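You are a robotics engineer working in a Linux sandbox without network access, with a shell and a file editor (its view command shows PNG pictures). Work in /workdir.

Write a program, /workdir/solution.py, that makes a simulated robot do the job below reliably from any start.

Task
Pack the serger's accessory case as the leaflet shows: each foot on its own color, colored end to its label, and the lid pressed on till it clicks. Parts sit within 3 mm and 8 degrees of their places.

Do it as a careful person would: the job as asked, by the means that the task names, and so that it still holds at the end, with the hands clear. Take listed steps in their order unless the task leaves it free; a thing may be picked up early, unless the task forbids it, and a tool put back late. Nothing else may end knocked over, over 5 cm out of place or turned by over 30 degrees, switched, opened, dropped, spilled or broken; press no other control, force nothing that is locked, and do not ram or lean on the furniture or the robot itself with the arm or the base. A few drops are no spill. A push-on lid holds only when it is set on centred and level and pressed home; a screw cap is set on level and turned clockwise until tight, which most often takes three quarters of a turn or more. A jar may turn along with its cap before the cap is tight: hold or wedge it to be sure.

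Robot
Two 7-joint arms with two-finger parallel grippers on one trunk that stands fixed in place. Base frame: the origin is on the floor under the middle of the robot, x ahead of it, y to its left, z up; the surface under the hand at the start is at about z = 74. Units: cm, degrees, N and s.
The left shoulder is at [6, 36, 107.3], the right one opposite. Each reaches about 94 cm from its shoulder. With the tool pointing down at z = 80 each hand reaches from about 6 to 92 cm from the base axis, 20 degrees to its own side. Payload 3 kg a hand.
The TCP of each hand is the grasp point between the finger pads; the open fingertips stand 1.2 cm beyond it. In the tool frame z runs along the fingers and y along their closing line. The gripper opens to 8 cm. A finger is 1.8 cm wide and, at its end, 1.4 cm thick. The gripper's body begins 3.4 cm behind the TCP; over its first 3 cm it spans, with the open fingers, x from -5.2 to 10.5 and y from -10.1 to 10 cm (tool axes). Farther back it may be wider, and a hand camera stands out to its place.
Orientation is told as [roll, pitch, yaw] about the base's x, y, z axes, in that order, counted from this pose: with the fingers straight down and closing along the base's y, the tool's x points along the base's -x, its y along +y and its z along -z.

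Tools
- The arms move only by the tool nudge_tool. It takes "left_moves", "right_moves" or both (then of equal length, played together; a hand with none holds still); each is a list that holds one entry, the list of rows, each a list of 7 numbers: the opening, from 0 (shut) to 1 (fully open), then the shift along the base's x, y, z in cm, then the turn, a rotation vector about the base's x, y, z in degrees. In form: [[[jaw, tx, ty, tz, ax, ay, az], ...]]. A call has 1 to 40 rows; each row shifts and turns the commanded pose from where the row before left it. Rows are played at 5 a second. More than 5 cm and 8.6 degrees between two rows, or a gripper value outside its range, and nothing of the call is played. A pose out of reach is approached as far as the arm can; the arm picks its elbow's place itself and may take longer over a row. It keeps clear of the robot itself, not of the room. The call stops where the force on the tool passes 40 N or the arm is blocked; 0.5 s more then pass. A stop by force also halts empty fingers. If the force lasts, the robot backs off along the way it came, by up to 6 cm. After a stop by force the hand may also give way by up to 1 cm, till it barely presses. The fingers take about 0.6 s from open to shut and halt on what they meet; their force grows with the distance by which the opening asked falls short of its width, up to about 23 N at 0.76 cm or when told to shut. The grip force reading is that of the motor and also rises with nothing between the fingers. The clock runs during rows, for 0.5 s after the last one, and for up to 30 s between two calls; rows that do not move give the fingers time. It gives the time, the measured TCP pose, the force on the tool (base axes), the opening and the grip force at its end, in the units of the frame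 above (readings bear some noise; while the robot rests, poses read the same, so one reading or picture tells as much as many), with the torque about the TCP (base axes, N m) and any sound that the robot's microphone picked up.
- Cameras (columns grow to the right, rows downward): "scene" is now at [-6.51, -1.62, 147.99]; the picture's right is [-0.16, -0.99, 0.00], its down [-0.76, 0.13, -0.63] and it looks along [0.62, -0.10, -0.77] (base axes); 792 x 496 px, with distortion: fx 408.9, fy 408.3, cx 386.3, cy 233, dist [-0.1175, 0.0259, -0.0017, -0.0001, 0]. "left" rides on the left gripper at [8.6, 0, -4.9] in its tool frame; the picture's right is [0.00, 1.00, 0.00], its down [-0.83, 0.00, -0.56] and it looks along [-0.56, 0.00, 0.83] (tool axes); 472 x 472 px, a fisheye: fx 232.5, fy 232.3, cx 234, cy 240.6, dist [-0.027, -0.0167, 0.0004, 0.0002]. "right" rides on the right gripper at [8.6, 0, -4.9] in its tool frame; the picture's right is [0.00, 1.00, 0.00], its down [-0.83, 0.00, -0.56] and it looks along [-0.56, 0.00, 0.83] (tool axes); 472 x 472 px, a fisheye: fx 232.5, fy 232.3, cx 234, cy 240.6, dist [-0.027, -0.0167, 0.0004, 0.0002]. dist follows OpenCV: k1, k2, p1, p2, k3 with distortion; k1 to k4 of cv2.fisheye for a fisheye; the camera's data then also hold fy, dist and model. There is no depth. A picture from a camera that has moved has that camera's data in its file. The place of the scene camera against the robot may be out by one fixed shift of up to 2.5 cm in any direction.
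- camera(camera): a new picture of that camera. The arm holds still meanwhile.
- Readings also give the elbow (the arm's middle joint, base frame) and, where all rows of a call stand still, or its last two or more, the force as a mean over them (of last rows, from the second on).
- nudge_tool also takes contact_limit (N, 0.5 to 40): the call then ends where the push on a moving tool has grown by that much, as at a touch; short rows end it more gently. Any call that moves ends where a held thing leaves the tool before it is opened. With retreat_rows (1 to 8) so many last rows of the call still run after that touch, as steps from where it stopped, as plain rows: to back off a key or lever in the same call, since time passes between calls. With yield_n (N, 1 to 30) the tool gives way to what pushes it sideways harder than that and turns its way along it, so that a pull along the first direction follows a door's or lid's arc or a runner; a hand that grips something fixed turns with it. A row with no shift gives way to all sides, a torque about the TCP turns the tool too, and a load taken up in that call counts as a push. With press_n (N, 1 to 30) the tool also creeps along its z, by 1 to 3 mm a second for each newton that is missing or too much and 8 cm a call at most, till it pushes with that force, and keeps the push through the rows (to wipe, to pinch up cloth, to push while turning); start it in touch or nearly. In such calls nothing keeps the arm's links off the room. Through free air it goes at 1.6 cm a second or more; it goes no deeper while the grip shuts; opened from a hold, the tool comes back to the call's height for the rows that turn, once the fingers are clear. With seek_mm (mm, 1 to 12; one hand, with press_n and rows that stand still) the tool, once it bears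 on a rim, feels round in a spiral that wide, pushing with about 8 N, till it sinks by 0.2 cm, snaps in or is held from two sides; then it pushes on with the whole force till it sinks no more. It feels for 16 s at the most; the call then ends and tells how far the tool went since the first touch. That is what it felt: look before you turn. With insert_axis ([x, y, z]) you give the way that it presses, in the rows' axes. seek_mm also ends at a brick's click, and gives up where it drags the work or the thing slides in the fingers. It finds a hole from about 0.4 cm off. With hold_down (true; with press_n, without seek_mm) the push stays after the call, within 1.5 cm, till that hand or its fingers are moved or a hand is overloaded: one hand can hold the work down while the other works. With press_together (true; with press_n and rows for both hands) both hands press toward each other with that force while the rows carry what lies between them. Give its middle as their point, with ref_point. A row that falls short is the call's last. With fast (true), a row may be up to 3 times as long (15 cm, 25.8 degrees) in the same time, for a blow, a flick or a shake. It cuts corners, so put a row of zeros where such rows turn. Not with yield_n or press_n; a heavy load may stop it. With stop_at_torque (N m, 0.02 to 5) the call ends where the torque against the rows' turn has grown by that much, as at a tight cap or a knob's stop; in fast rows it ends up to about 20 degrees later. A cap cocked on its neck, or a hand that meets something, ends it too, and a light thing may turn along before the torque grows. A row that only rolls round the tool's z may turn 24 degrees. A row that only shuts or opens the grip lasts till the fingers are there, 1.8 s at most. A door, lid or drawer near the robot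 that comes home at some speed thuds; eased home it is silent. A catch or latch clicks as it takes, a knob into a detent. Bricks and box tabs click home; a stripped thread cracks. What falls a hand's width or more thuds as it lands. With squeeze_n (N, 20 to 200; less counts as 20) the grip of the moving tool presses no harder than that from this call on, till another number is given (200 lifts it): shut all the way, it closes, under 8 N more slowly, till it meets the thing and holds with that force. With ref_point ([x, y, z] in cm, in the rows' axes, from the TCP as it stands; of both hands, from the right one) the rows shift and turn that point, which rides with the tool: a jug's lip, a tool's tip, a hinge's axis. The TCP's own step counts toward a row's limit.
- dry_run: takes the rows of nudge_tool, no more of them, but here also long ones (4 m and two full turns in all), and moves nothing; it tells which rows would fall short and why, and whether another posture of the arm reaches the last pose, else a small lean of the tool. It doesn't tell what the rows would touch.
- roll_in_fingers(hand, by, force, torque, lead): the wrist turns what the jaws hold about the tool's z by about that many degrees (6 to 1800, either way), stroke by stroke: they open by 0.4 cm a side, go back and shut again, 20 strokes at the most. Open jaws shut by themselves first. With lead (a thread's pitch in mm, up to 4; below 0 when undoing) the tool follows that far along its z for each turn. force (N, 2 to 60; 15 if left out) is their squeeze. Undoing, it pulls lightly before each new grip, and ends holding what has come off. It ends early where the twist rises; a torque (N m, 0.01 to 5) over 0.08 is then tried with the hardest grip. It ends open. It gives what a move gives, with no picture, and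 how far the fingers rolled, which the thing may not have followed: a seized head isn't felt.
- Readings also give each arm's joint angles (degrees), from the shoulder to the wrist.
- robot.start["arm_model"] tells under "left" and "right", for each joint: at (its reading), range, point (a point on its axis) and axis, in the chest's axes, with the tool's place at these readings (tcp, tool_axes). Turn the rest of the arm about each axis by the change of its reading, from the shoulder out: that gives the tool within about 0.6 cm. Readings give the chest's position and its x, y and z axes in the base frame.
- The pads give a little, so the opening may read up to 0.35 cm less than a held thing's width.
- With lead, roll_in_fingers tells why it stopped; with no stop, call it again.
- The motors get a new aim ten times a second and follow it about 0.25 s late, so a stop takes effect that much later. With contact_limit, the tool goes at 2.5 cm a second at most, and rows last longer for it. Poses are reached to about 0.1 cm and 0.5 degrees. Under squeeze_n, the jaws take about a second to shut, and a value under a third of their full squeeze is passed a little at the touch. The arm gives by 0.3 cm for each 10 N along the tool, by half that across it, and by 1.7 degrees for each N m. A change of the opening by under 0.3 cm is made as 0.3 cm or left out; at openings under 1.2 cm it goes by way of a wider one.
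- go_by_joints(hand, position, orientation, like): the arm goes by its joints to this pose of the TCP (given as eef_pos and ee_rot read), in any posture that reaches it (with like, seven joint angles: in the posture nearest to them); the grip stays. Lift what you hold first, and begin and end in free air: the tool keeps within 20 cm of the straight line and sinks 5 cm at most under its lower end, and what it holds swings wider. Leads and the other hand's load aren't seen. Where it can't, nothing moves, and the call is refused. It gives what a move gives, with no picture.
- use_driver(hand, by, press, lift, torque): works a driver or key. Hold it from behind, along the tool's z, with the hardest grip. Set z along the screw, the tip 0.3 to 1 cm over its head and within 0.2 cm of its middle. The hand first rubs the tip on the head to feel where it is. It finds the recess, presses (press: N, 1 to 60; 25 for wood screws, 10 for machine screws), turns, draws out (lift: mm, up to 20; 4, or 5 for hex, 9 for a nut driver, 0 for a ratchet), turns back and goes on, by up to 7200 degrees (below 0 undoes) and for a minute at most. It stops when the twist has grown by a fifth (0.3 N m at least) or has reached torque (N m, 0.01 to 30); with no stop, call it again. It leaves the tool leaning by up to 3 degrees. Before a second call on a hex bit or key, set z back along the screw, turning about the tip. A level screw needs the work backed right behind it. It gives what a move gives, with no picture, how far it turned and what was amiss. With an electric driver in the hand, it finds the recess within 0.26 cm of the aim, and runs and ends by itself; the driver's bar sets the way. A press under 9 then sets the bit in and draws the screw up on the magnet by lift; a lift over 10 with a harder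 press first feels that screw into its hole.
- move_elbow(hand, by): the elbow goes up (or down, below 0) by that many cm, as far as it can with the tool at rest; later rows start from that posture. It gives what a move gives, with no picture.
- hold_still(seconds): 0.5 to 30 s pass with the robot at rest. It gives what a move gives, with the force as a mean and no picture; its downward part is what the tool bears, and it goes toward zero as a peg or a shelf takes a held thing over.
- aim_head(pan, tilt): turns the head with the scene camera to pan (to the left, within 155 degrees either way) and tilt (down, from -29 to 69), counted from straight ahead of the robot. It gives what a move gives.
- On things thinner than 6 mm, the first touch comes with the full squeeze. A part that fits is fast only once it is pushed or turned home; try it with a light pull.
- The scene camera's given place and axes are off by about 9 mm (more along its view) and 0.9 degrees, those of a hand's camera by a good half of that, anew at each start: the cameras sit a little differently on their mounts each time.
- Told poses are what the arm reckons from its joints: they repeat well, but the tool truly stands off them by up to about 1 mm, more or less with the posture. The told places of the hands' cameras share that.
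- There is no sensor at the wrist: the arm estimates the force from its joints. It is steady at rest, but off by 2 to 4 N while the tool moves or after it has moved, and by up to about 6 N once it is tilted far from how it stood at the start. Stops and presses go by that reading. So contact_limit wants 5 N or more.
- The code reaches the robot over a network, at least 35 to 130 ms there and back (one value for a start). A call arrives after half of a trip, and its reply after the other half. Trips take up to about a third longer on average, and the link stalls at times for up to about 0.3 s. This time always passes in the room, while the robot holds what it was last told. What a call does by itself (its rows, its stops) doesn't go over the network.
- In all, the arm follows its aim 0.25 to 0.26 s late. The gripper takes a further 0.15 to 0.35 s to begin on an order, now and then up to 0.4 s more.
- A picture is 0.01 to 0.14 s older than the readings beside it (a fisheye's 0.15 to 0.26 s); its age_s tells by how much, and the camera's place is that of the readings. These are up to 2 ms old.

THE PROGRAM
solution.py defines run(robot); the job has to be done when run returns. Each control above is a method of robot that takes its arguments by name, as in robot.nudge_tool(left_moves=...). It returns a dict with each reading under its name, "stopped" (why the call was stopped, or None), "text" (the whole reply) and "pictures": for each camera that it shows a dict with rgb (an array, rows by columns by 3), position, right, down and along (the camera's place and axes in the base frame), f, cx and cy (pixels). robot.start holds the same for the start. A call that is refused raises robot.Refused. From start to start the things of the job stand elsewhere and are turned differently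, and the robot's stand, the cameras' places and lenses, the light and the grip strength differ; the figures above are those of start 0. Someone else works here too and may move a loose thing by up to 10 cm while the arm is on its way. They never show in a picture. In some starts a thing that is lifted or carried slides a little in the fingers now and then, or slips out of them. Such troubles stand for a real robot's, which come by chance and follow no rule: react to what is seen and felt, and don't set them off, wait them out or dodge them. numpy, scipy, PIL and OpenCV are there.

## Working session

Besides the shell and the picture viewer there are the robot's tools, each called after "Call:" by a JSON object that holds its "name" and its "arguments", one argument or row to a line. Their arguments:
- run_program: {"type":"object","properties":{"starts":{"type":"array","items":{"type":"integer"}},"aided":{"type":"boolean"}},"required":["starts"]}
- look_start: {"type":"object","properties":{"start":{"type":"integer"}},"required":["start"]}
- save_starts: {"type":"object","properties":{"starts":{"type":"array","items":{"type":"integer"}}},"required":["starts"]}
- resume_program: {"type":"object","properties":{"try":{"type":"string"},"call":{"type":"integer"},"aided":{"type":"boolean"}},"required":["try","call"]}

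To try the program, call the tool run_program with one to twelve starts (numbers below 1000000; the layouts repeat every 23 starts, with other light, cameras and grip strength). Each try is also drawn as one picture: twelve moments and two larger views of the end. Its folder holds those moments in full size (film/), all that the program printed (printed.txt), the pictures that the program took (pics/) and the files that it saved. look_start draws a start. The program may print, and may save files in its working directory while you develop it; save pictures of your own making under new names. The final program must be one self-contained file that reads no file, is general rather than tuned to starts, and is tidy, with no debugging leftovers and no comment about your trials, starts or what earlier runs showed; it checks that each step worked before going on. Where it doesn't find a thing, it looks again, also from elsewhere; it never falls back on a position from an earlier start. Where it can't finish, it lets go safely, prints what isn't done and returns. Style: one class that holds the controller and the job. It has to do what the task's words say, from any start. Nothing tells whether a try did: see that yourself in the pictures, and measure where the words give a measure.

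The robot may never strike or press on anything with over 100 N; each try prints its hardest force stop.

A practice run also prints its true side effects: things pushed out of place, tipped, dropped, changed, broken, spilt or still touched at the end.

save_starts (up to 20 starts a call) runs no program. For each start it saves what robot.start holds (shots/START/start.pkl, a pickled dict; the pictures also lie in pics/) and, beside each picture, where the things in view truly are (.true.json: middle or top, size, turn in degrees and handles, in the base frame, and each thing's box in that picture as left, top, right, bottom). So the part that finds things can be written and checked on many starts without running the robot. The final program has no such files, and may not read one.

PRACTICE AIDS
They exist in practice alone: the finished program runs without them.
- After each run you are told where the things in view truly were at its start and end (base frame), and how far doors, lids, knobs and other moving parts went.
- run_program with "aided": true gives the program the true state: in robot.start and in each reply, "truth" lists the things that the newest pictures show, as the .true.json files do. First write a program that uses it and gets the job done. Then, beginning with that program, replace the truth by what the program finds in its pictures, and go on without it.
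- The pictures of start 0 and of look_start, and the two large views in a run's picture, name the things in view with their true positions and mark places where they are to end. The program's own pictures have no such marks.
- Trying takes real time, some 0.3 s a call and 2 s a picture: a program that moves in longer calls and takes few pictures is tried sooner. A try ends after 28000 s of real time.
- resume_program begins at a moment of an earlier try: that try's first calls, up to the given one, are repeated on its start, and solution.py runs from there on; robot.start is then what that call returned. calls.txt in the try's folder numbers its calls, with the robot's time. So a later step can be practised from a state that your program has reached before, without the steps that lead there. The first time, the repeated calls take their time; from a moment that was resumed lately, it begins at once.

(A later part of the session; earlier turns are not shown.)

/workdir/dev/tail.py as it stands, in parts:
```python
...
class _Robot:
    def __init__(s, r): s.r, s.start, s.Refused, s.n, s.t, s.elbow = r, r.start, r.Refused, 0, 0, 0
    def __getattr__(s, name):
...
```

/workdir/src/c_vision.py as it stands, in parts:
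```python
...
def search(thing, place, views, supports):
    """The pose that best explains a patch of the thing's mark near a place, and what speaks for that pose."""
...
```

View /workdir/tmp/a.png

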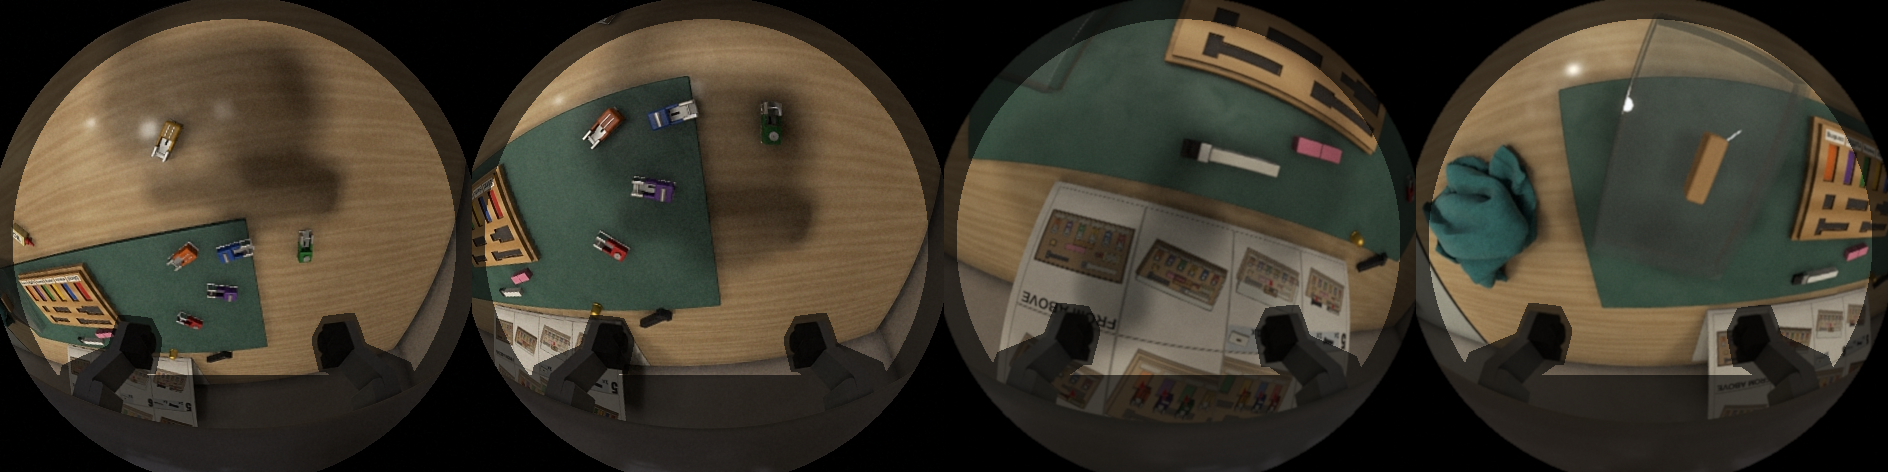

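Call:
{"name": "run_program", "arguments": {
  "starts": [0,2,3,5],
  "aided": true
}}

```text
start 0: the program crashed; ended at 1772 s after 1177 calls; force stops 2, the hardest at 40 N; side effects: none; picture: runs/016_start0/film.png
truly, at the start (base frame, cm): accessory case middle [61.0, -9.0, 75.9], turned -90.0 degrees; blind hem foot middle [68.0, 16.9, 75.6], turned 135.0 degrees; elastic foot middle [54.8, 27.1, 75.6], turned 8.0 degrees; piping foot middle [40.3, 22.6, 74.7], turned -130.0 degrees; beading foot middle [56.5, 36.0, 74.8], turned 85.0 degrees; ruffle foot middle [61.7, 23.9, 75.7], turned 161.0 degrees; cording foot middle [54.5, 20.3, 75.7], turned -150.0 degrees; oil bottle middle [45.8, -10.5, 74.8], turned 45.0 degrees; needle case middle [71.9, -4.5, 75.6], turned -79.0 degrees; thimble middle [79.9, 8.9, 76.0], turned 12.0 degrees; looper brush middle [76.2, -13.0, 75.6], turned -86.0 degrees; needle inserter middle [83.1, 18.0, 75.2], turned 126.0 degrees; accessory case lid middle [59.0, -34.3, 77.7], turned 161.0 degrees; accessory board middle [66.2, -9.0, 74.4], turned -90.0 degrees; teal t-shirt middle [64.7, -62.1, 76.8], its own corners (two of the hem, then the upper outer ends) [[58.4, -60.3, 74.2], [61.3, -69.0, 74.2], [64.3, -71.7, 74.1], [60.3, -53.9, 74.1]], the middle of its top edge [74.7, -64.2, 74.2], 20% lying open
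truly, at the end (base frame, cm): accessory case middle [63.9, -7.6, 75.9], turned -80.0 degrees; blind hem foot middle [59.3, 1.2, 77.1], turned -80.0 degrees; elastic foot middle [59.9, -2.5, 77.1], turned -80.0 degrees; piping foot middle [60.6, -6.3, 77.1], turned -80.0 degrees; beading foot middle [61.3, -10.0, 77.2], turned -80.0 degrees; ruffle foot middle [61.9, -13.8, 77.2], turned -80.0 degrees; cording foot middle [62.6, -17.5, 77.2], turned -80.0 degrees; oil bottle middle [64.4, -0.2, 77.2], turned -79.0 degrees; needle case middle [66.0, -9.1, 77.1], turned -79.0 degrees; thimble middle [67.2, -15.7, 77.5], turned 61.0 degrees; looper brush middle [68.1, -1.0, 77.1], turned -80.0 degrees; needle inserter middle [70.2, -12.5, 77.1], turned -80.0 degrees; accessory case lid middle [63.9, -7.6, 78.9], turned 100.0 degrees; teal t-shirt middle [64.7, -62.1, 76.8], its own corners (two of the hem, then the upper outer ends) [[58.4, -60.3, 74.2], [61.3, -69.0, 74.2], [64.3, -71.7, 74.1], [60.3, -53.9, 74.1]], the middle of its top edge [74.7, -64.2, 74.2], 20% lying open
Not done: lid (last trouble: the fingers met something).
END time 1772 calls 1177 pictures 192 cpu 216 troubles 37 piping foot: the way is blocked; lid: it does not go into its place; lid: it does not click; lid: the fingers met something; lid: the case is not to be seen
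Traceback (most recent call last):
  File "solution.py", line 1418, in run
    _pickle.dump(_LOG, open('log.pkl', 'wb'))
    ~~~~~~~~~~~~^^^^^^^^^^^^^^^^^^^^^^^^^^^^^
AttributeError: Can't get local object '_Robot.__getattr__.<locals>.call'

start 2: the program crashed; ended at 817 s after 502 calls; force stops 0; side effects: none; picture: runs/016_start2/film.png
truly, at the start (base frame, cm): accessory case middle [60.9, 5.1, 75.9], turned -91.0 degrees; blind hem foot middle [52.1, 33.1, 75.6], turned 88.0 degrees; elastic foot middle [66.4, 51.4, 74.7], turned 131.0 degrees; piping foot middle [73.9, 35.2, 75.6], turned 120.0 degrees; beading foot middle [52.7, 39.8, 75.7], turned -12.0 degrees; ruffle foot middle [61.3, 37.1, 75.7], turned 68.0 degrees; cording foot middle [48.3, 49.6, 74.8], turned -73.0 degrees; oil bottle middle [31.6, 27.1, 74.8], turned -160.0 degrees; needle case middle [75.8, 11.1, 75.6], turned -33.0 degrees; thimble middle [61.5, 32.9, 76.0], turned 89.0 degrees; looper brush middle [80.6, -5.3, 75.6], turned -86.0 degrees; needle inserter middle [82.0, 30.2, 75.5], turned -77.0 degrees; accessory case lid middle [60.5, -22.0, 77.7], turned -35.0 degrees; accessory board middle [66.1, 5.0, 74.4], turned -91.0 degrees; accessory case leaflet middle [94.2, 3.5, 87.3], turned -88.0 degrees; teal t-shirt middle [64.7, -47.1, 76.8], its own corners (two of the hem, then the upper outer ends) [[58.4, -45.3, 74.2], [61.3, -54.0, 74.2], [64.3, -56.7, 74.1], [60.3, -38.9, 74.1]], the middle of its top edge [74.7, -49.2, 74.2], 20% lying open
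truly, at the end (base frame, cm): accessory case middle [60.8, 5.1, 75.9], turned -91.0 degrees; blind hem foot middle [58.0, 14.7, 77.1], turned -91.0 degrees; elastic foot middle [57.8, 10.9, 77.1], turned -90.0 degrees; piping foot middle [57.8, 7.1, 77.1], turned -91.0 degrees; beading foot middle [57.8, 3.2, 77.2], turned -91.0 degrees; ruffle foot middle [57.7, -0.5, 77.2], turned -91.0 degrees; cording foot middle [57.7, -4.3, 77.2], turned -91.0 degrees; oil bottle middle [62.7, 12.3, 77.2], turned -91.0 degrees; needle case middle [62.6, 3.3, 77.1], turned -91.0 degrees; thimble middle [62.4, -3.5, 77.5], turned -124.0 degrees; looper brush middle [66.2, 10.8, 77.1], turned -91.0 degrees; needle inserter middle [66.1, -1.0, 77.1], turned -91.0 degrees; accessory case lid middle [60.5, -22.0, 77.7], turned -35.0 degrees; teal t-shirt middle [64.7, -47.1, 76.8], its own corners (two of the hem, then the upper outer ends) [[58.4, -45.3, 74.2], [61.3, -54.0, 74.2], [64.3, -56.7, 74.1], [60.3, -38.9, 74.1]], the middle of its top edge [74.7, -49.2, 74.2], 20% lying open
Not done: lid (last trouble: the case is not to be seen).
END time 817 calls 502 pictures 158 cpu 248 troubles 36 lid: the case is not to be seen
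Traceback (most recent call last):
  File "solution.py", line 1418, in run
    _pickle.dump(_LOG, open('log.pkl', 'wb'))
    ~~~~~~~~~~~~^^^^^^^^^^^^^^^^^^^^^^^^^^^^^
AttributeError: Can't get local object '_Robot.__getattr__.<locals>.call'

start 3: the program crashed; ended at 893 s after 532 calls; force stops 0; side effects: none; picture: runs/016_start3/film.png
truly, at the start (base frame, cm): accessory case middle [61.0, -4.0, 75.9], turned -90.0 degrees; blind hem foot middle [71.3, 17.7, 75.6], turned -27.0 degrees; elastic foot middle [86.2, 33.7, 74.7], turned -22.0 degrees; piping foot middle [44.3, 27.2, 74.7], turned -44.0 degrees; beading foot middle [66.4, 21.0, 75.7], turned -23.0 degrees; ruffle foot middle [63.6, 32.0, 75.7], turned 96.0 degrees; cording foot middle [86.8, 22.6, 74.8], turned -64.0 degrees; oil bottle middle [45.4, 3.8, 74.8], turned 14.0 degrees; needle case middle [75.7, 6.0, 75.6], turned -95.0 degrees; thimble middle [47.0, 33.1, 75.1], turned -78.0 degrees; looper brush middle [75.6, -13.4, 75.6], turned 83.0 degrees; needle inserter middle [66.4, 41.8, 74.7], turned -124.0 degrees; accessory case lid middle [69.7, -36.7, 77.7], turned 7.0 degrees; accessory board middle [66.2, -4.0, 74.4], turned -90.0 degrees; accessory case leaflet middle [94.3, -8.6, 87.3], turned -91.0 degrees
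truly, at the end (base frame, cm): accessory case middle [61.0, -4.0, 75.9], turned -90.0 degrees; blind hem foot middle [58.1, 5.5, 77.1], turned -90.0 degrees; elastic foot middle [58.0, 1.7, 77.1], turned -91.0 degrees; piping foot middle [58.0, -2.0, 77.1], turned -90.0 degrees; beading foot middle [58.0, -5.9, 77.2], turned -90.0 degrees; ruffle foot middle [58.0, -9.6, 77.2], turned -90.0 degrees; cording foot middle [58.0, -13.4, 77.2], turned -90.0 degrees; oil bottle middle [62.9, 3.1, 77.2], turned -89.0 degrees; needle case middle [62.8, -5.8, 77.1], turned -90.0 degrees; thimble middle [62.7, -12.5, 77.5], turned -47.0 degrees; looper brush middle [66.4, 1.7, 77.1], turned -90.0 degrees; needle inserter middle [66.3, -10.0, 77.1], turned -90.0 degrees; accessory case lid middle [69.8, -36.7, 77.7], turned 7.0 degrees; teal t-shirt middle [64.7, -57.1, 76.8], its own corners (two of the hem, then the upper outer ends) [[58.4, -55.3, 74.2], [61.3, -64.0, 74.2], [64.3, -66.7, 74.1], [60.3, -48.8, 74.1]], the middle of its top edge [74.7, -59.2, 74.2], 20% lying open
Not done: lid (last trouble: the case is not to be seen).
END time 893 calls 532 pictures 157 cpu 253 troubles 37 thimble: it does not go into its place; lid: the case is not to be seen
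Traceback (most recent call last):
  File "solution.py", line 1418, in run
    _pickle.dump(_LOG, open('log.pkl', 'wb'))
    ~~~~~~~~~~~~^^^^^^^^^^^^^^^^^^^^^^^^^^^^^
AttributeError: Can't get local object '_Robot.__getattr__.<locals>.call'

start 5: the program crashed; ended at 972 s after 521 calls; force stops 1, the hardest at 40 N; side effects: none; picture: runs/016_start5/film.png
truly, at the start (base frame, cm): accessory case middle [62.7, -8.1, 75.9], turned -95.0 degrees; blind hem foot middle [56.6, 34.5, 75.4], turned -147.0 degrees; elastic foot middle [44.6, 22.8, 74.7], turned -82.0 degrees; piping foot middle [57.3, 8.7, 75.6], turned -142.0 degrees; beading foot middle [63.6, 30.5, 75.7], turned 39.0 degrees; ruffle foot middle [81.3, 31.6, 75.4], turned 36.0 degrees; cording foot middle [81.7, 23.5, 75.4], turned 90.0 degrees; oil bottle middle [52.9, 23.3, 75.7], turned -179.0 degrees; needle case middle [75.3, 6.1, 75.6], turned -94.0 degrees; thimble middle [78.9, 6.7, 76.0], turned 81.0 degrees; looper brush middle [69.8, 12.1, 75.6], turned -179.0 degrees; needle inserter middle [71.8, 35.6, 75.3], turned 108.0 degrees; accessory case lid middle [67.8, -32.4, 77.7], turned 179.0 degrees; accessory board middle [65.9, -4.0, 74.4], turned -89.0 degrees; teal t-shirt middle [64.7, -57.1, 76.8], its own corners (two of the hem, then the upper outer ends) [[58.4, -55.3, 74.2], [61.3, -64.0, 74.2], [64.3, -66.7, 74.1], [60.3, -48.8, 74.1]], the middle of its top edge [74.7, -59.2, 74.2], 20% lying open; accessory case leaflet middle [94.5, -4.1, 87.3], turned -89.0 degrees
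truly, at the end (base frame, cm): accessory case middle [62.7, -8.1, 75.9], turned -95.0 degrees; blind hem foot middle [60.5, 1.6, 77.1], turned -95.0 degrees; elastic foot middle [38.8, 23.6, 74.7], turned -83.0 degrees; piping foot middle [59.9, -6.0, 77.1], turned -94.0 degrees; beading foot middle [59.6, -9.8, 77.2], turned -95.0 degrees; ruffle foot middle [59.3, -13.6, 77.2], turned -95.0 degrees; cording foot middle [58.9, -17.3, 77.2], turned -94.0 degrees; oil bottle middle [65.1, -1.2, 77.2], turned -95.0 degrees; needle case middle [64.4, -10.0, 77.1], turned -95.0 degrees; thimble middle [63.7, -16.8, 77.5], turned 88.0 degrees; looper brush middle [68.4, -3.0, 77.2], turned -95.0 degrees; needle inserter middle [67.5, -14.5, 77.1], turned -95.0 degrees; accessory case lid middle [67.8, -32.4, 77.7], turned 179.0 degrees; teal t-shirt middle [64.7, -57.1, 76.8], its own corners (two of the hem, then the upper outer ends) [[58.4, -55.3, 74.2], [61.3, -64.0, 74.2], [64.3, -66.7, 74.1], [60.3, -48.8, 74.1]], the middle of its top edge [74.7, -59.2, 74.2], 20% lying open
Not done: elastic foot, lid (last trouble: the case is not to be seen).
END time 972 calls 521 pictures 167 cpu 367 troubles 37 elastic foot: the way is blocked; elastic foot: the case is not to be seen; looper brush: the fingers met something
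Traceback (most recent call last):
  File "solution.py", line 1418, in run
    _pickle.dump(_LOG, open('log.pkl', 'wb'))
    ~~~~~~~~~~~~^^^^^^^^^^^^^^^^^^^^^^^^^^^^^
AttributeError: Can't get local object '_Robot.__getattr__.<locals>.call'
```

```bash
cd /workdir; sed -i 's/def __init__(s, r): s.r, s.start, s.Refused, s.n, s.t, s.elbow = r, r.start, r.Refused, 0, 0, 0/def __init__(s, r): s.r, s.start, s.Refused, s.n, s.t, s.elbow, s.thing = r, r.start, r.Refused, 0, 0, 0, None/' dev/tail.py; ls runs/016_start0; sed -n '/-- piping/,/-- blind/p' runs/016_start0/trace.txt | cut -c1-190; echo; sed -n '/-- lid/,$p' runs/016_start0/trace.txt | cut -c1-190 | grep -v "press to" | head -40
```

```text
calls.txt
film
film.png
log.pkl
pics
printed.txt
solution.py
trace.txt
-- piping foot failures 0
  58    92s r choose_plan direct ax1 skew 0 pitch -0 roll 0 open 4.2/1.8 str 60.0 tw -34 -> [58. -7.] pitch 0 tw -106 (0.2s)
  60   128s r note piping foot w 4.9 at [40.3 22.5 74. ] err [ 0.1  -0.04  0.  ] dyaw 0.3 tilt 0.0/0 (0.0s)
  61   128s r choose_plan direct ax1 skew 0 pitch -0 roll 0 open 4.2/1.8 str 60.0 tw -36 -> [58. -7.] pitch 0 tw -106 (0.2s)
  63   131s r sight piping foot NOT THERE (1.3s)
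      ! 64 stopped in row 5 (left hand): the force on the tool passed its limit at 40 N (the readings are from after the stop); the commanded pose is now the measured one None ['right hand o
  64   134s r TROUBLE in travel: the way is blocked
-- piping foot failures 1
  66   137s r find_case_again  (4.9s)
  89   173s l note lid w 3.1 at [ 59.3 -34.7  74.9] err [-0.37  0.26 -0.02] dyaw 0.6 tilt 0.0/0 (0.0s)
  89   173s l note looper brush w 9.4 at [ 76.2 -13.1  74.9] err [ 0.13  0.02 -0.09] dyaw -0.4 tilt 0.0/0 (0.0s)
  89   173s l note needle inserter w 5.9 at [83.  18.3 74.5] err [ 0.19 -0.1   0.  ] dyaw -0.4 tilt 8.9/13 (0.0s)
  89   173s l note oil bottle w 9.1 at [ 45.8 -10.6  74. ] err [-0.08 -0.09  0.05] dyaw -0.6 tilt 0.0/0 (0.0s)
  89   173s l note needle case w 7.5 at [72.  -4.5 74.9] err [ 0.01 -0.07  0.01] dyaw -0.0 tilt 0.0/0 (0.0s)
  89   173s l note piping foot w 2.8 at [39.3 29.3 74. ] err [ 0.07 -0.04  0.  ] dyaw 0.6 tilt 0.0/0 (0.0s)
  89   173s l note elastic foot w 6.0 at [54.8 27.  74.9] err [-0.07  0.01 -0.03] dyaw 0.9 tilt 0.0/0 (0.0s)
  89   173s l note blind hem foot w 5.2 at [68.  17.  74.9] err [-0.06 -0.12  0.03] dyaw 0.8 tilt 0.0/0 (0.0s)
  89   173s l note cording foot w 3.7 at [54.6 20.1 74.9] err [ 0.17 -0.01 -0.05] dyaw -1.8 tilt 0.0/0 (0.0s)
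  89   173s l note ruffle foot w 6.1 at [61.8 23.8 74.9] err [ 0.07  0.14 -0.05] dyaw -0.9 tilt 0.0/0 (0.0s)
  89   173s l note beading foot w 4.1 at [56.5 36.1 74. ] err [-0.03 -0.07  0.01] dyaw 0.8 tilt 0.0/0 (0.0s)
  89   173s l note thimble w 2.8 at [80.   9.  74.9] err [-0.15  0.05 -0.02] dyaw 0.0 tilt 0.0/0 (0.0s)
  89   173s l survey mat [66.26 -9.04 73.98] leaflet [94.05 -9.91 73.93] true [93.4, -10.1, 87.3] (46.2s)
  89   173s l hunt  (51.1s)
-- piping foot failures 1
  90   173s l choose_plan direct ax1 skew 0 pitch 20 roll 0 open 4.2/1.8 str 33.3 tw 21 -> [58. -7.] pitch 20 tw 81 (0.1s)
  92   207s l note piping foot w 3.7 at [39.4 29.4 74. ] err [0.07 0.03 0.  ] dyaw 0.3 tilt 0.0/0 (0.0s)
  93   207s l choose_plan direct ax1 skew 0 pitch 20 roll 0 open 4.2/1.8 str 33.3 tw 21 -> [58. -7.] pitch 20 tw 81 (0.1s)
  95   210s l note piping foot w 3.9 at [39.4 29.4 74. ] err [0.07 0.03 0.  ] dyaw 0.4 tilt 0.0/0 (0.0s)
  96   210s l choose_plan direct ax1 skew 0 pitch 20 roll 0 open 4.2/1.8 str 33.3 tw 21 -> [58. -7.] pitch 20 tw 81 (0.1s)
 100   219s l pick width 1.70/1.78 (0.0s)
 102   224s l measure_load held change [-0.   -0.04 -0.    0.   -0.   -0.01] err [ 0.1  -0.02 -0.03] dyaw 0.0 tilt 0.1/0; goal [ 0.02  0.25 -0.03  0.18]; case err [-0.04 -0.01 -0.01] dyaw 0.
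 104   228s l press to 0.20: z 0.18 F -1.3 (0.0s)
 105   230s l press to -0.60: z -0.06 F 10.0 (0.0s)
 106   231s l press to -0.11: z -0.06 F 1.9 (0.0s)
 109   234s l is_seated piping foot True err [ 0.02  0.13 -0.01] dyaw 0.2 tilt 0.0/0  (0.0s)
-- elastic foot failures 0
 110   234s l choose_plan direct ax1 skew 0 pitch -0 roll 0 open 4.2/1.8 str 42.0 tw -26 -> [58. -3.] pitch 0 tw -98 (0.1s)
 112   238s l note elastic foot w 5.6 at [54.8 27.1 74.9] err [-0.02 -0.04 -0.02] dyaw -0.3 tilt 0.0/0 (0.0s)
 113   238s l choose_plan direct ax1 skew 0 pitch -0 roll 0 open 4.2/1.8 str 42.0 tw -27 -> [58. -3.] pitch 0 tw -98 (0.1s)
 115   241s l note elastic foot w 5.0 at [54.8 27.1 74.9] err [-0.02 -0.04 -0.02] dyaw -0.2 tilt 0.0/0 (0.0s)
 116   241s l choose_plan direct ax1 skew 0 pitch -0 roll 0 open 4.2/1.8 str 42.0 tw -27 -> [58. -3.] pitch 0 tw -98 (0.1s)
 120   250s l pick width 1.73/1.78 (0.0s)
 122   255s l measure_load held change [ 0.  0.  0. -0.  0. -0.] err [-0.01  0.08 -0.03] dyaw 0.2 tilt 0.1/0; goal [0.08 0.07 0.09 0.  ]; case err [-0.06  0.06 -0.01] dyaw 0.2 tilt 0.0/0 (0.
 124   259s l press to 0.20: z 0.19 F -0.7 (0.0s)
 125   261s l press to -0.60: z -0.10 F 10.6 (0.0s)
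 126   262s l press to -0.15: z -0.10 F 1.9 (0.0s)
 129   265s l is_seated elastic foot True err [-0.03  0.05 -0.02] dyaw 0.2 tilt 0.0/0  (0.0s)
-- blind hem foot failures 0

-- lid failures 0
 405   676s r choose_plan direct ax1 skew 0 pitch -0 roll 0 open 4.0/1.6 str 44.9 tw -115 -> [61. -9.] pitch 0 tw -19 (0.1s)
 407   680s r note lid w 2.8 at [ 58.4 -34.2  74.9] err [ 0.56  0.09 -0.02] dyaw -0.4 tilt 0.0/0 (0.0s)
 408   680s r choose_plan direct ax1 skew 0 pitch -0 roll 0 open 4.0/1.6 str 44.1 tw -114 -> [61. -9.] pitch -0 tw -19 (0.1s)
 410   683s r note lid w 2.3 at [ 59.4 -34.5  74.9] err [ 0.44 -0.07 -0.02] dyaw 0.8 tilt 0.0/0 (0.0s)
 411   683s r choose_plan direct ax1 skew 0 pitch -0 roll 0 open 4.0/1.6 str 45.1 tw -115 -> [61. -9.] pitch 0 tw -19 (0.1s)
 415   691s r pick width 1.58/1.58 (0.0s)
 417   695s r measure_load held change [ 0.   -0.03 -0.    0.    0.    0.  ] err [ 0.37  0.1  -0.06] dyaw -0.1 tilt 0.1/0; goal [ 0.13  0.06 -0.19 -0.41]; case err [ 0.13  0.22 -0.01] dyaw -
 452   743s r TROUBLE in lower_into_seat: it does not go into its place
 457   752s r set_down  (0.1s)
-- lid failures 1
 458   752s r choose_plan direct ax1 skew 0 pitch -0 roll 0 open 4.0/1.6 str 57.1 tw 24 -> [61. -9.] pitch -0 tw -19 (0.1s)
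 460   754s r note lid w 2.6 at [40.1 20.3 74. ] err [-0.06  0.09 -0.  ] dyaw 0.9 tilt 0.0/0 (0.0s)
 461   754s r choose_plan direct ax1 skew 0 pitch -0 roll 0 open 4.0/1.6 str 57.5 tw 23 -> [61. -9.] pitch -0 tw -19 (0.1s)
 463   756s r note lid w 3.4 at [40.1 20.3 74. ] err [-0.06  0.09 -0.  ] dyaw 0.9 tilt 0.0/0 (0.0s)
 464   756s r choose_plan direct ax1 skew 0 pitch -0 roll 0 open 4.0/1.6 str 57.5 tw 23 -> [61. -9.] pitch -0 tw -19 (0.1s)
 468   763s r pick width 1.58/1.58 (0.0s)
 470   766s r measure_load held change [ 0.   -0.04 -0.    0.    0.    0.  ] err [ 0.02 -0.01 -0.01] dyaw 0.3 tilt 0.1/0; goal [ 0.09  0.   -0.25  0.02]; case err [ 0.12  0.27 -0.01] dyaw -0
      ! 479 None snap []
 512   828s r TROUBLE in lower_into_seat: it does not go into its place
      ! 515 stopped in row 1 (right hand): the force on the tool changed by as much as was asked; the commanded pose now lies on the row's line, as far along as the tool got None []
 517   837s r set_down  (0.1s)
-- lid failures 2
 518   837s r choose_plan direct ax1 skew 0 pitch -0 roll 0 open 4.0/1.6 str 57.1 tw 24 -> [61. -9.] pitch 0 tw -18 (0.1s)
      MOVED accessory case [61.0, -9.0, 75.9] -> [39.9, 20.0, 75.0] -90.0 -100.0 0
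      MOVED blind hem foot [58.1, 0.5, 77.1] -> [38.6, 29.8, 76.2] -90.0 -100.0 0
      MOVED elastic foot [58.1, -3.3, 77.1] -> [38.0, 26.1, 76.2] -90.0 -100.0 0
      MOVED piping foot [58.0, -7.1, 77.1] -> [37.3, 22.4, 76.2] -90.0 -100.0 0
      MOVED beading foot [58.1, -10.9, 77.2] -> [36.7, 18.7, 76.3] -90.0 -99.0 0
      MOVED ruffle foot [58.0, -14.7, 77.2] -> [36.0, 14.9, 76.3] -90.0 -99.0 0
      MOVED cording foot [58.0, -18.5, 77.2] -> [35.3, 11.1, 76.3] -90.0 -100.0 0
      MOVED oil bottle [62.8, -1.8, 77.2] -> [42.9, 26.8, 76.3] -90.0 -99.0 0
      MOVED needle case [62.9, -10.8, 77.1] -> [41.4, 17.9, 76.2] -90.0 -100.0 0
      MOVED thimble [62.8, -17.5, 77.5] -> [40.2, 11.3, 76.6] 49.0 40.0 0
      MOVED looper brush [66.3, -3.3, 77.1] -> [46.1, 24.8, 76.2] -90.0 -100.0 0
      MOVED needle inserter [66.3, -14.9, 77.1] -> [44.1, 13.3, 76.2] -90.0 -100.0 0
 520   839s r note lid w 2.9 at [40.2 20.3 74. ] err [-0.34  0.2  -1.2 ] dyaw -0.9 tilt 0.0/0 (0.0s)
 521   839s r choose_plan direct ax1 skew 0 pitch -0 roll 0 open 4.0/1.6 str 57.5 tw 25 -> [61. -9.] pitch 0 tw -18 (0.1s)
 523   841s r note lid w 4.1 at [40.2 20.3 74. ] err [-0.34  0.2  -1.2 ] dyaw -0.9 tilt 0.0/0 (0.0s)
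 524   841s r choose_plan direct ax1 skew 0 pitch -0 roll 0 open 4.0/1.6 str 57.5 tw 25 -> [61. -9.] pitch 0 tw -18 (0.1s)
```

```bash
cd /workdir; grep -h "MOVED\|  ! " runs/016_start*/trace.txt | cut -c1-170 | head -40; echo; sed -n '/-- elastic/,/-- blind/p' runs/016_start5/trace.txt | cut -c1-190 | head -14; grep -h "note lid" runs/016_start[235]/trace.txt | cut -c1-150; sed -n '/-- lid/,$p' runs/016_start2/trace.txt | cut -c1-190 | head -5
```

```text
      ! 64 stopped in row 5 (left hand): the force on the tool passed its limit at 40 N (the readings are from after the stop); the commanded pose is now the measured one
      ! 479 None snap []
      ! 515 stopped in row 1 (right hand): the force on the tool changed by as much as was asked; the commanded pose now lies on the row's line, as far along as the tool 
      MOVED accessory case [61.0, -9.0, 75.9] -> [39.9, 20.0, 75.0] -90.0 -100.0 0
      MOVED blind hem foot [58.1, 0.5, 77.1] -> [38.6, 29.8, 76.2] -90.0 -100.0 0
      MOVED elastic foot [58.1, -3.3, 77.1] -> [38.0, 26.1, 76.2] -90.0 -100.0 0
      MOVED piping foot [58.0, -7.1, 77.1] -> [37.3, 22.4, 76.2] -90.0 -100.0 0
      MOVED beading foot [58.1, -10.9, 77.2] -> [36.7, 18.7, 76.3] -90.0 -99.0 0
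      MOVED ruffle foot [58.0, -14.7, 77.2] -> [36.0, 14.9, 76.3] -90.0 -99.0 0
      MOVED cording foot [58.0, -18.5, 77.2] -> [35.3, 11.1, 76.3] -90.0 -100.0 0
      MOVED oil bottle [62.8, -1.8, 77.2] -> [42.9, 26.8, 76.3] -90.0 -99.0 0
      MOVED needle case [62.9, -10.8, 77.1] -> [41.4, 17.9, 76.2] -90.0 -100.0 0
      MOVED thimble [62.8, -17.5, 77.5] -> [40.2, 11.3, 76.6] 49.0 40.0 0
      MOVED looper brush [66.3, -3.3, 77.1] -> [46.1, 24.8, 76.2] -90.0 -100.0 0
      MOVED needle inserter [66.3, -14.9, 77.1] -> [44.1, 13.3, 76.2] -90.0 -100.0 0
      MOVED accessory case [39.9, 20.0, 75.0] -> [61.2, -9.5, 81.2] -100.0 -91.0 0
      MOVED blind hem foot [38.6, 29.8, 76.2] -> [58.3, 0.0, 82.4] -100.0 -91.0 0
      MOVED elastic foot [38.0, 26.1, 76.2] -> [58.3, -3.8, 82.4] -100.0 -91.0 0
      MOVED piping foot [37.3, 22.4, 76.2] -> [58.2, -7.6, 82.4] -100.0 -91.0 0
      MOVED beading foot [36.7, 18.7, 76.3] -> [58.1, -11.3, 82.5] -99.0 -91.0 0
      MOVED ruffle foot [36.0, 14.9, 76.3] -> [58.0, -15.2, 82.5] -99.0 -91.0 0
      MOVED cording foot [35.3, 11.1, 76.3] -> [57.9, -19.0, 82.5] -100.0 -91.0 0
      MOVED oil bottle [42.9, 26.8, 76.3] -> [63.1, -2.4, 82.6] -99.0 -92.0 0
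      MOVED needle case [41.4, 17.9, 76.2] -> [62.9, -11.4, 82.5] -100.0 -91.0 0
      MOVED thimble [40.2, 11.3, 76.6] -> [62.7, -18.1, 82.8] 40.0 48.0 0
      MOVED looper brush [46.1, 24.8, 76.2] -> [66.6, -3.9, 82.4] -100.0 -92.0 0
      MOVED needle inserter [44.1, 13.3, 76.2] -> [66.3, -15.6, 82.4] -100.0 -91.0 0
      MOVED accessory case [61.2, -9.5, 81.2] -> [39.9, 19.7, 75.0] -91.0 -100.0 0
      MOVED blind hem foot [58.3, 0.0, 82.4] -> [38.6, 29.6, 76.2] -91.0 -100.0 0
      MOVED elastic foot [58.3, -3.8, 82.4] -> [38.0, 25.8, 76.2] -91.0 -100.0 0
      MOVED piping foot [58.2, -7.6, 82.4] -> [37.3, 22.1, 76.2] -91.0 -100.0 0
      MOVED beading foot [58.1, -11.3, 82.5] -> [36.7, 18.4, 76.3] -91.0 -99.0 0
      MOVED ruffle foot [58.0, -15.2, 82.5] -> [36.0, 14.6, 76.3] -91.0 -100.0 0
      MOVED cording foot [57.9, -19.0, 82.5] -> [35.3, 10.8, 76.3] -91.0 -100.0 0
      MOVED oil bottle [63.1, -2.4, 82.6] -> [42.9, 26.5, 76.3] -92.0 -100.0 0
      MOVED needle case [62.9, -11.4, 82.5] -> [41.4, 17.6, 76.2] -91.0 -100.0 0
      MOVED thimble [62.7, -18.1, 82.8] -> [40.2, 11.0, 76.6] 48.0 40.0 0
      MOVED looper brush [66.6, -3.9, 82.4] -> [46.1, 24.5, 76.2] -92.0 -100.0 0
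      MOVED needle inserter [66.3, -15.6, 82.4] -> [44.1, 13.0, 76.2] -91.0 -100.0 0
      ! 556 stopped in row 3 (right hand): the force on the tool changed by as much as was asked; the commanded pose now lies on the row's line, as far along as the tool 

-- elastic foot failures 0
  78   151s r choose_plan direct ax1 skew 0 pitch -0 roll 0 open 4.2/1.8 str 62.6 tw -88 -> [60. -2.] pitch 0 tw -98 (0.2s)
  80   154s r note elastic foot w 5.4 at [44.7 22.7 74. ] err [ 0.05 -0.08 -0.01] dyaw -0.9 tilt 0.0/0 (0.0s)
  81   154s r choose_plan direct ax1 skew 0 pitch -0 roll 0 open 4.2/1.8 str 62.4 tw -85 -> [60. -2.] pitch 0 tw -98 (0.2s)
  83   157s r sight elastic foot NOT THERE (1.2s)
      ! 84 stopped in row 4 (left hand): the force on the tool passed its limit at 40 N (the readings are from after the stop) (hand on the other arm); the commanded pose is now the measured
  84   160s r TROUBLE in travel: the way is blocked
-- elastic foot failures 1
  88   171s r TROUBLE in find_case_again: the case is not to be seen
-- elastic foot failures 2
  92   187s r TROUBLE in find_case_again: the case is not to be seen
-- elastic foot failures 3
  96   204s r TROUBLE in find_case_again: the case is not to be seen
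-- elastic foot failures 4
  57    88s r note lid w 4.5 at [ 60.4 -22.   74.9] err [ 0.1   0.12 -0.02] dyaw -0.8 tilt 0.0/0 (0.0s)
 344   556s r note lid w 2.0 at [ 60.2 -21.9  74.9] err [-0.31 -0.08 -0.02] dyaw 0.1 tilt 0.0/0 (0.0s)
 347   558s r note lid w 1.4 at [ 60.2 -21.9  74.9] err [-0.3  -0.08 -0.02] dyaw 0.1 tilt 0.0/0 (0.0s)
 349   560s r note lid None (0.0s)
  57    93s r note lid w -1.6 at [ 69.5 -36.6  74.9] err [ 0.15 -0.14 -0.  ] dyaw -0.2 tilt 0.0/0 (0.0s)
  57    91s r note lid w -0.4 at [ 67.5 -32.6  74.9] err [0.27 0.2  0.02] dyaw 3.7 tilt 0.0/0 (0.0s)
-- lid failures 0
 342   552s r choose_plan direct ax1 skew 0 pitch -0 roll 0 open 4.0/1.6 str 47.7 tw -85 -> [61.  5.] pitch 0 tw -7 (0.1s)
 344   556s r note lid w 2.0 at [ 60.2 -21.9  74.9] err [-0.31 -0.08 -0.02] dyaw 0.1 tilt 0.0/0 (0.0s)
 345   556s r choose_plan direct ax1 skew 0 pitch -0 roll 0 open 4.0/1.6 str 47.6 tw -86 -> [61.  5.] pitch -0 tw -7 (0.1s)
 347   558s r note lid w 1.4 at [ 60.2 -21.9  74.9] err [-0.3  -0.08 -0.02] dyaw 0.1 tilt 0.0/0 (0.0s)
```

```bash
cd /workdir; stat -c '%y %n' solution.py runs/016_start*/trace.txt runs/016_start*/solution.py | cut -c12-19,36-; ls runs/016_start3/pics | head -5; ls runs/016_start3/pics | wc -l; cat runs/016_start3/pics/$(ls runs/016_start3/pics | grep json | sed -n 3p) | cut -c1-600; echo; grep -h calibrate runs/016_start*/trace.txt | cut -c1-170; sed -n '/-- lid failures 1/,/-- lid failures 2/p' runs/016_start0/trace.txt | grep "press\|!" | cut -c12-70 | head -12;  grep -h "press to" runs/016_start[235]/trace.txt | awk '{print $6,$8}' | sort | awk '{k=$1; if(k=="0.20:"||k=="-0.60:") a[k]=a[k]" "$2} END{for(k in a) print k,a[k]}'
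```

```text
21:54:27 solution.py
22:38:51 runs/016_start0/trace.txt
22:10:52 runs/016_start2/trace.txt
22:13:50 runs/016_start3/trace.txt
22:16:06 runs/016_start5/trace.txt
21:55:11 runs/016_start0/solution.py
21:55:10 runs/016_start2/solution.py
21:55:11 runs/016_start3/solution.py
21:55:11 runs/016_start5/solution.py
000_left.json
000_left.png
000_right.json
000_right.png
000_scene.json
320
{"position": [-6.05, -0.54, 148.41], "right": [-0.0514, -0.9987, 0.0], "down": [-0.746, 0.0384, -0.6649], "along": [0.664, -0.0342, -0.7469], "f": 421.2, "cx": 386.3, "cy": 233.0, "fy": 420.6, "dist": [-0.1175, 0.0259, -0.0017, -0.0001, 0], "model": "radial", "age_s": 0.106}

  19    33s r calibrate_camera [ 0.08  0.09  0.23  0.41 -0.56 -0.21] tint [ 0.07 -0.15] err [0.13 0.02 0.  ] dyaw 0.1 tilt 0.0/0 (1.5s)
  34    61s l calibrate_camera [ 0.63 -0.17  0.4  -0.25 -0.58 -0.08] tint [ 0.07 -0.14] err [-0.04 -0.    0.  ] dyaw 0.2 tilt 0.0/0 (1.4s)
  19    33s r calibrate_camera [ 0.29  0.47 -0.51  0.5  -0.09  0.31] tint [ 0.06 -0.12] err [-0.08 -0.23  0.  ] dyaw -0.5 tilt 0.0/0 (1.4s)
  34    59s l calibrate_camera [ 0.46  0.4  -1.21  0.04 -0.05 -0.21] tint [ 0.09 -0.14] err [ 0.16 -0.25  0.  ] dyaw -0.8 tilt 0.0/0 (1.5s)
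  19    33s r calibrate_camera [ 0.28  0.38  0.6  -0.28  0.12 -0.58] tint [ 0.   -0.09] err [-0.12  0.14  0.  ] dyaw -0.0 tilt 0.0/0 (1.4s)
  34    61s l calibrate_camera [-0.08  0.41  1.07  0.08 -0.26 -0.23] tint [ 0.03 -0.1 ] err [-0.13 -0.03  0.  ] dyaw 0.2 tilt 0.0/0 (1.4s)
  19    33s r calibrate_camera [ 0.08 -0.29 -0.14 -0.29 -0.02 -0.45] tint [ 0.05 -0.13] err [0.09 0.1  0.  ] dyaw 0.2 tilt 0.0/0 (1.5s)
  34    60s l calibrate_camera [-0.14 -0.02 -0.69  0.08  0.16 -0.13] tint [ 0.05 -0.15] err [-0.08  0.04  0.  ] dyaw 0.0 tilt 0.0/0 (1.5s)
 r press to 0.50: z 0.98 F 6.5 (0.0s)
 r press to 0.50: z 1.06 F 9.6 (0.0s)
 r press to 0.50: z 0.52 F 0.2 (0.0s)
 None snap []
 r press to -0.60: z 0.27 F 19.6 (0.0s)
 r press to 0.50: z 0.50 F -8.9 (0.0s)
 r press to -0.60: z 0.30 F 11.3 (0.0s)
 r press to 0.50: z 0.48 F -8.7 (0.0s)
 r press to -0.60: z 0.29 F 10.8 (0.0s)
 r press to 0.50: z 0.49 F -8.9 (0.0s)
 r press to -0.60: z 0.28 F 11.3 (0.0s)
 r press to 0.50: z 0.50 F -7.6 (0.0s)
0.20:  0.13 0.14 0.16 0.18 0.18 0.19 0.19 0.19 0.19 0.19 0.19 0.20 0.20 0.20 0.20 0.20 0.20 0.21 0.21 0.22 0.22 0.22 0.22 0.22 0.23 0.23 0.24 0.24 0.25 0.25 0.26 0.29 0.30 0.31 0.34 0.36 0.36 0.37 0.37 0.38 0.40 0.41 0.45 0.46 0.48 0.70 0.71 0.72 0.73 0.73 0.74 0.74 0.74
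-0.60:  -0.00 -0.02 -0.02 -0.02 -0.03 -0.03 -0.04 -0.05 -0.05 -0.06 -0.08 -0.20 0.01 0.01 0.01 0.02 0.02 0.02 0.02 0.02 0.03 0.03 0.04 0.04 0.06 0.06 0.06 0.11 0.11 0.11 0.12 0.15 0.20 0.22 0.23
```

View /workdir/start0/pics/000_scene.png

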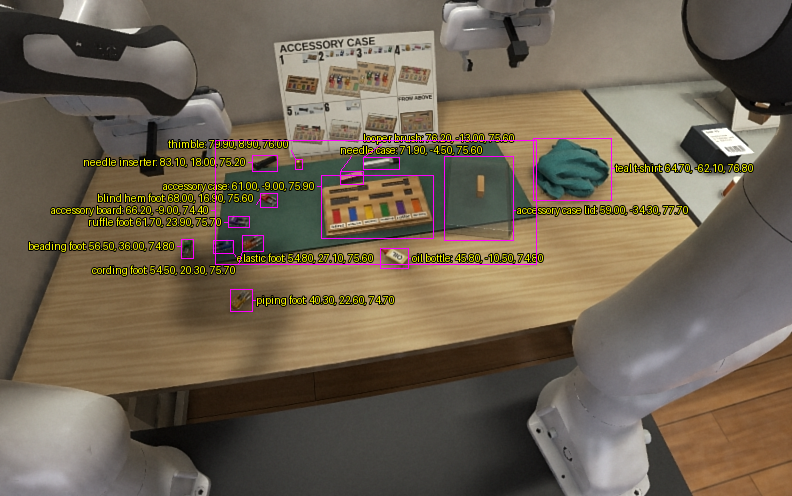

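```bash
cd /workdir; cat > dev/ins.py <<'EOF'
import sys,re,glob
for f in sorted(sum([glob.glob(f'/workdir/runs/{a}*/trace.txt') for a in sys.argv[1:] if a[0]!='-'],[])):
    print(f.split('/')[-2]); line=None; out=[]
    for l in open(f):
        if l.startswith('--'): name=l[3:].split(' failures')[0]
        if 'measure_load' in l and 'held' in l:
            n=[float(x) for x in re.findall(r'-?\d+\.\d*',l.split('held change')[1].split('; case')[0])]
            out.append('  %-8s %s dy %5.2f err %s goalz %5.2f |'%(name[:8],l[12],n[1],' '.join('%5.2f'%x for x in n[6:9]) if len(n)>12 else '',n[-2]))
            m=re.search(r'tilt ([\d.]+)/(\d+)',l)
            if m and int(m[2])>1: out[-1]+=' TILT%s'%m[2]
        m=re.search(r'press to (\S+): z (\S+) F (\S+)',l)
        if m and out and (m[1] in('0.20','0.50','-0.60')): out[-1]+=' %s%s'%(m[2],'!' if m[1]=='-0.60' else '')
        if 'snap' in l: out[-1]+=' SNAP'
        if 'is_seated' in l and out: out[-1]+=' => '+re.sub(r'\s+',' ',l.split('is_seated')[1].replace(name,'').split('(')[0])
    print('\n'.join(o[:230] for o in out if '-a' in sys.argv or o.count('!')!=1 or len(o.split('|')[1].split('=>')[0].split())>2 or 'False' in o))
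EOF
python3 dev/ins.py 016 -a | grep -v "^  lid" | cut -c1-150
```

```text
016_start0
  piping f l dy -0.04 err  0.10 -0.02 -0.03 goalz -0.03 | 0.18 -0.06! =>  True err [ 0.02 0.13 -0.01] dyaw 0.2 tilt 0.0/0 
  elastic  l dy  0.00 err -0.01  0.08 -0.03 goalz  0.09 | 0.19 -0.10! =>  True err [-0.03 0.05 -0.02] dyaw 0.2 tilt 0.0/0 
  blind he l dy -0.03 err  0.16  0.04  0.03 goalz  0.05 | 0.38 0.27 -0.08! =>  True err [0.02 0.11 0.04] dyaw 0.3 tilt 0.0/0 
  cording  l dy  0.00 err  0.19  0.06 -0.12 goalz  0.00 | 0.20 -0.04! =>  True err [ 0.17 0.13 -0.04] dyaw 0.2 tilt 0.0/0 
  ruffle f l dy -0.04 err  0.12  0.06 -0.06 goalz  0.05 | 0.21 -0.00! =>  True err [ 0.16 0.05 -0.04] dyaw 0.2 tilt 0.0/0 
  beading  l dy  0.01 err  0.04  0.07  0.10 goalz -0.05 | 0.26 0.05! =>  True err [ 0.08 0.04 -0. ] dyaw 0.2 tilt 0.0/0 
  thimble  l dy -0.02 err  0.08  0.04 -0.00 goalz  0.00 | 0.20 -0.05! =>  True err [ 0.04 0.11 -0.01] dyaw 0.0 tilt 0.0/0 
  needle c l dy -0.05 err -0.05  0.01 -0.08 goalz  0.03 | 0.33 -0.09! =>  True err [-0.13 0.07 0.01] dyaw 0.1 tilt 0.0/0 
  oil bott l dy -0.04 err -0.10 -0.02  0.09 goalz -0.11 | 0.45 0.53 0.45 0.53 0.39 0.58 0.46 0.52 0.52 0.26 0.08! =>  True err [0.01 0.09 0.04] dyaw -
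  needle i r dy  0.01 err  0.11  0.07 -0.01 goalz -0.16 | 0.68 0.54 0.68 0.64 0.52 0.58 0.67 0.61 0.66 0.69 0.18 0.17! =>  True err [ 0.01 0.2 -0.01] 
  looper b r dy  0.00 err  0.13  0.06 -0.11 goalz  0.10 | 0.21 -0.08! =>  True err [ 0.08 0.12 -0.09] dyaw -0.0 tilt 0.0/0  =>  piping foot True err [
016_start2
  piping f l dy  0.01 err -0.11 -0.15 -0.04 goalz  0.06 | 0.22 -0.06! =>  True err [-0.09 -0.13 0.01] dyaw -0.8 tilt 0.0/0 
  elastic  l dy -0.04 err -0.14 -0.26  0.02 goalz  0.06 | 0.20 -0.03! =>  True err [-0.15 -0.25 -0.01] dyaw 0.2 tilt 0.0/0 
  blind he l dy -0.03 err -0.08 -0.27  0.06 goalz  0.08 | 0.31 0.03! =>  True err [-0.14 -0.23 0.05] dyaw -0.8 tilt 0.0/0 
  cording  l dy  0.03 err -0.16 -0.12 -0.03 goalz  0.01 | 0.22 -0.04! =>  True err [-0.23 -0.12 -0.03] dyaw 0.3 tilt 0.0/0 
  ruffle f l dy -0.03 err -0.19 -0.23 -0.04 goalz  0.02 | 0.36 0.45 0.19 -0.05! =>  True err [-0.06 -0.2 -0.03] dyaw -0.8 tilt 0.0/0 
  beading  l dy -0.03 err -0.14 -0.24 -0.00 goalz -0.06 | 0.21 0.06! =>  True err [-0.16 -0.13 0.01] dyaw 0.3 tilt 0.0/0 
  thimble  l dy  0.04 err -0.20 -0.16 -0.05 goalz  0.02 | 0.25 -0.02! =>  True err [-0.09 -0.07 0. ] dyaw 0.0 tilt 0.0/0 
  needle c l dy  0.03 err  0.18 -0.10  0.00 goalz -0.12 | 0.18 0.15! =>  True err [ 0.18 -0.14 0.03] dyaw -0.7 tilt 0.0/0 
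  oil bott l dy  0.05 err  0.23 -0.12 -0.04 goalz -0.09 | 0.37 0.41 0.30 0.04! =>  True err [0.42 0.05 0.05] dyaw -0.4 tilt 0.0/0 
  needle i l dy  0.05 err  0.10 -0.11 -0.15 goalz  0.09 | 0.26 -0.20! =>  True err [ 0.08 -0.15 0. ] dyaw -0.1 tilt 0.0/0 
  looper b r dy -0.08 err -0.05 -0.24 -0.09 goalz  0.11 | 0.16 -0.08! =>  True err [-0.04 -0.15 -0.07] dyaw -0.2 tilt 0.0/0  =>  piping foot True err 
016_start3
  piping f l dy -0.01 err -0.06  0.09 -0.01 goalz  0.05 | 0.19 0.01! =>  True err [-0.05 0.12 0.01] dyaw 0.2 tilt 0.0/0 
  elastic  l dy -0.05 err -0.09  0.09 -0.10 goalz -0.00 | 0.36 0.40 0.20 0.02! =>  True err [ 0.03 0.07 -0.01] dyaw 1.1 tilt 0.0/0 
  blind he l dy -0.01 err -0.09  0.09  0.14 goalz  0.02 | 0.22 0.11! =>  True err [-0.07 0.08 0.05] dyaw 0.0 tilt 0.0/0 
  cording  l dy  0.03 err  0.01  0.14 -0.05 goalz  0.04 | 0.38 0.48 0.46 0.18 0.04! =>  True err [ 0. -0.02 -0.03] dyaw 0.1 tilt 0.0/0 
  ruffle f l dy  0.02 err  0.04  0.13  0.00 goalz -0.01 | 0.20 -0.02! =>  True err [ 0.02 0.1 -0.03] dyaw 0.1 tilt 0.0/0 
  beading  l dy  0.01 err -0.09  0.09  0.01 goalz -0.09 | 0.20 0.12! =>  True err [0.05 0.06 0.01] dyaw 0.1 tilt 0.0/0 
  thimble  l dy  0.03 err -0.13  0.16  0.20 goalz -0.03 | 0.71 0.70 0.24 0.22! 0.74 0.74 0.72 0.24 0.23! 0.74 0.20 0.20! 0.73 0.73
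  thimble  l dy  0.00 err  0.00  0.07 -0.04 goalz  0.03 | 0.29 0.11! =>  True err [ 0.07 -0. 0. ] dyaw 0.0 tilt 0.0/0 
  needle c l dy  0.00 err -0.17  0.02  0.03 goalz  0.03 | 0.34 0.02! =>  True err [-0.11 0.02 0.03] dyaw -0.1 tilt 0.0/0 
  oil bott l dy  0.01 err -0.08  0.01 -0.02 goalz  0.08 | 0.22 0.02! =>  True err [-0.2 -0.02 0.05] dyaw -0.6 tilt 0.0/0 
  needle i l dy -0.00 err -0.11 -0.04  0.02 goalz  0.02 | 0.21 -0.02! =>  True err [-0.11 0.06 0. ] dyaw 0.1 tilt 0.0/0 
  looper b r dy -0.04 err -0.04  0.10 -0.03 goalz  0.11 | 0.37 0.13 0.01! =>  True err [-0.14 0.04 -0.07] dyaw -0.2 tilt 0.0/0  =>  piping foot True e
016_start5
  piping f r dy -0.00 err  0.13 -0.09 -0.03 goalz  0.19 | 0.19 -0.03! =>  True err [ 0.07 -0.04 0.01] dyaw -0.8 tilt 0.0/0 
  blind he l dy -0.01 err  0.19  0.05  0.03 goalz  0.07 | 0.22 -0.00! =>  True err [0.13 0.09 0.05] dyaw 0.0 tilt 0.0/0 
  cording  l dy -0.00 err  0.17  0.07 -0.02 goalz  0.00 | 0.19 0.06! =>  True err [ 0.18 0.08 -0.03] dyaw -0.9 tilt 0.0/0 
  ruffle f l dy -0.01 err  0.04  0.01  0.00 goalz -0.02 | 0.25 0.03! =>  True err [-0.01 0.14 -0.03] dyaw 0.1 tilt 0.0/0 
  beading  l dy -0.02 err  0.12  0.05  0.07 goalz  0.07 | 0.19 0.02! =>  True err [0.01 0.11 0.01] dyaw 0.1 tilt 0.0/0 
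  thimble  l dy -0.01 err  0.21  0.05 -0.00 goalz  0.08 | 0.23 0.06! =>  True err [0.19 0.15 0. ] dyaw 0.0 tilt 0.0/0 
  needle c l dy -0.01 err -0.12  0.08 -0.14 goalz -0.05 | 0.20 0.02! =>  True err [0.01 0.09 0.03] dyaw 0.1 tilt 0.0/0 
  oil bott l dy -0.01 err -0.03  0.13  0.04 goalz  0.08 | 0.23 -0.05! =>  True err [-0.09 0.12 0.05] dyaw -0.1 tilt 0.0/0 
  needle i r dy  0.00 err  0.05  0.21  0.06 goalz  0.06 | 0.14 0.01! =>  True err [0.13 0.18 0. ] dyaw 0.1 tilt 0.0/0 
  looper b l dy  0.02 err -0.05  0.13 -0.07 goalz  0.12 | 0.19 0.11! =>  True err [-0.23 0.2 -0.17] dyaw 0.0 tilt 0.0/2  =>  piping foot True err [0.0
```

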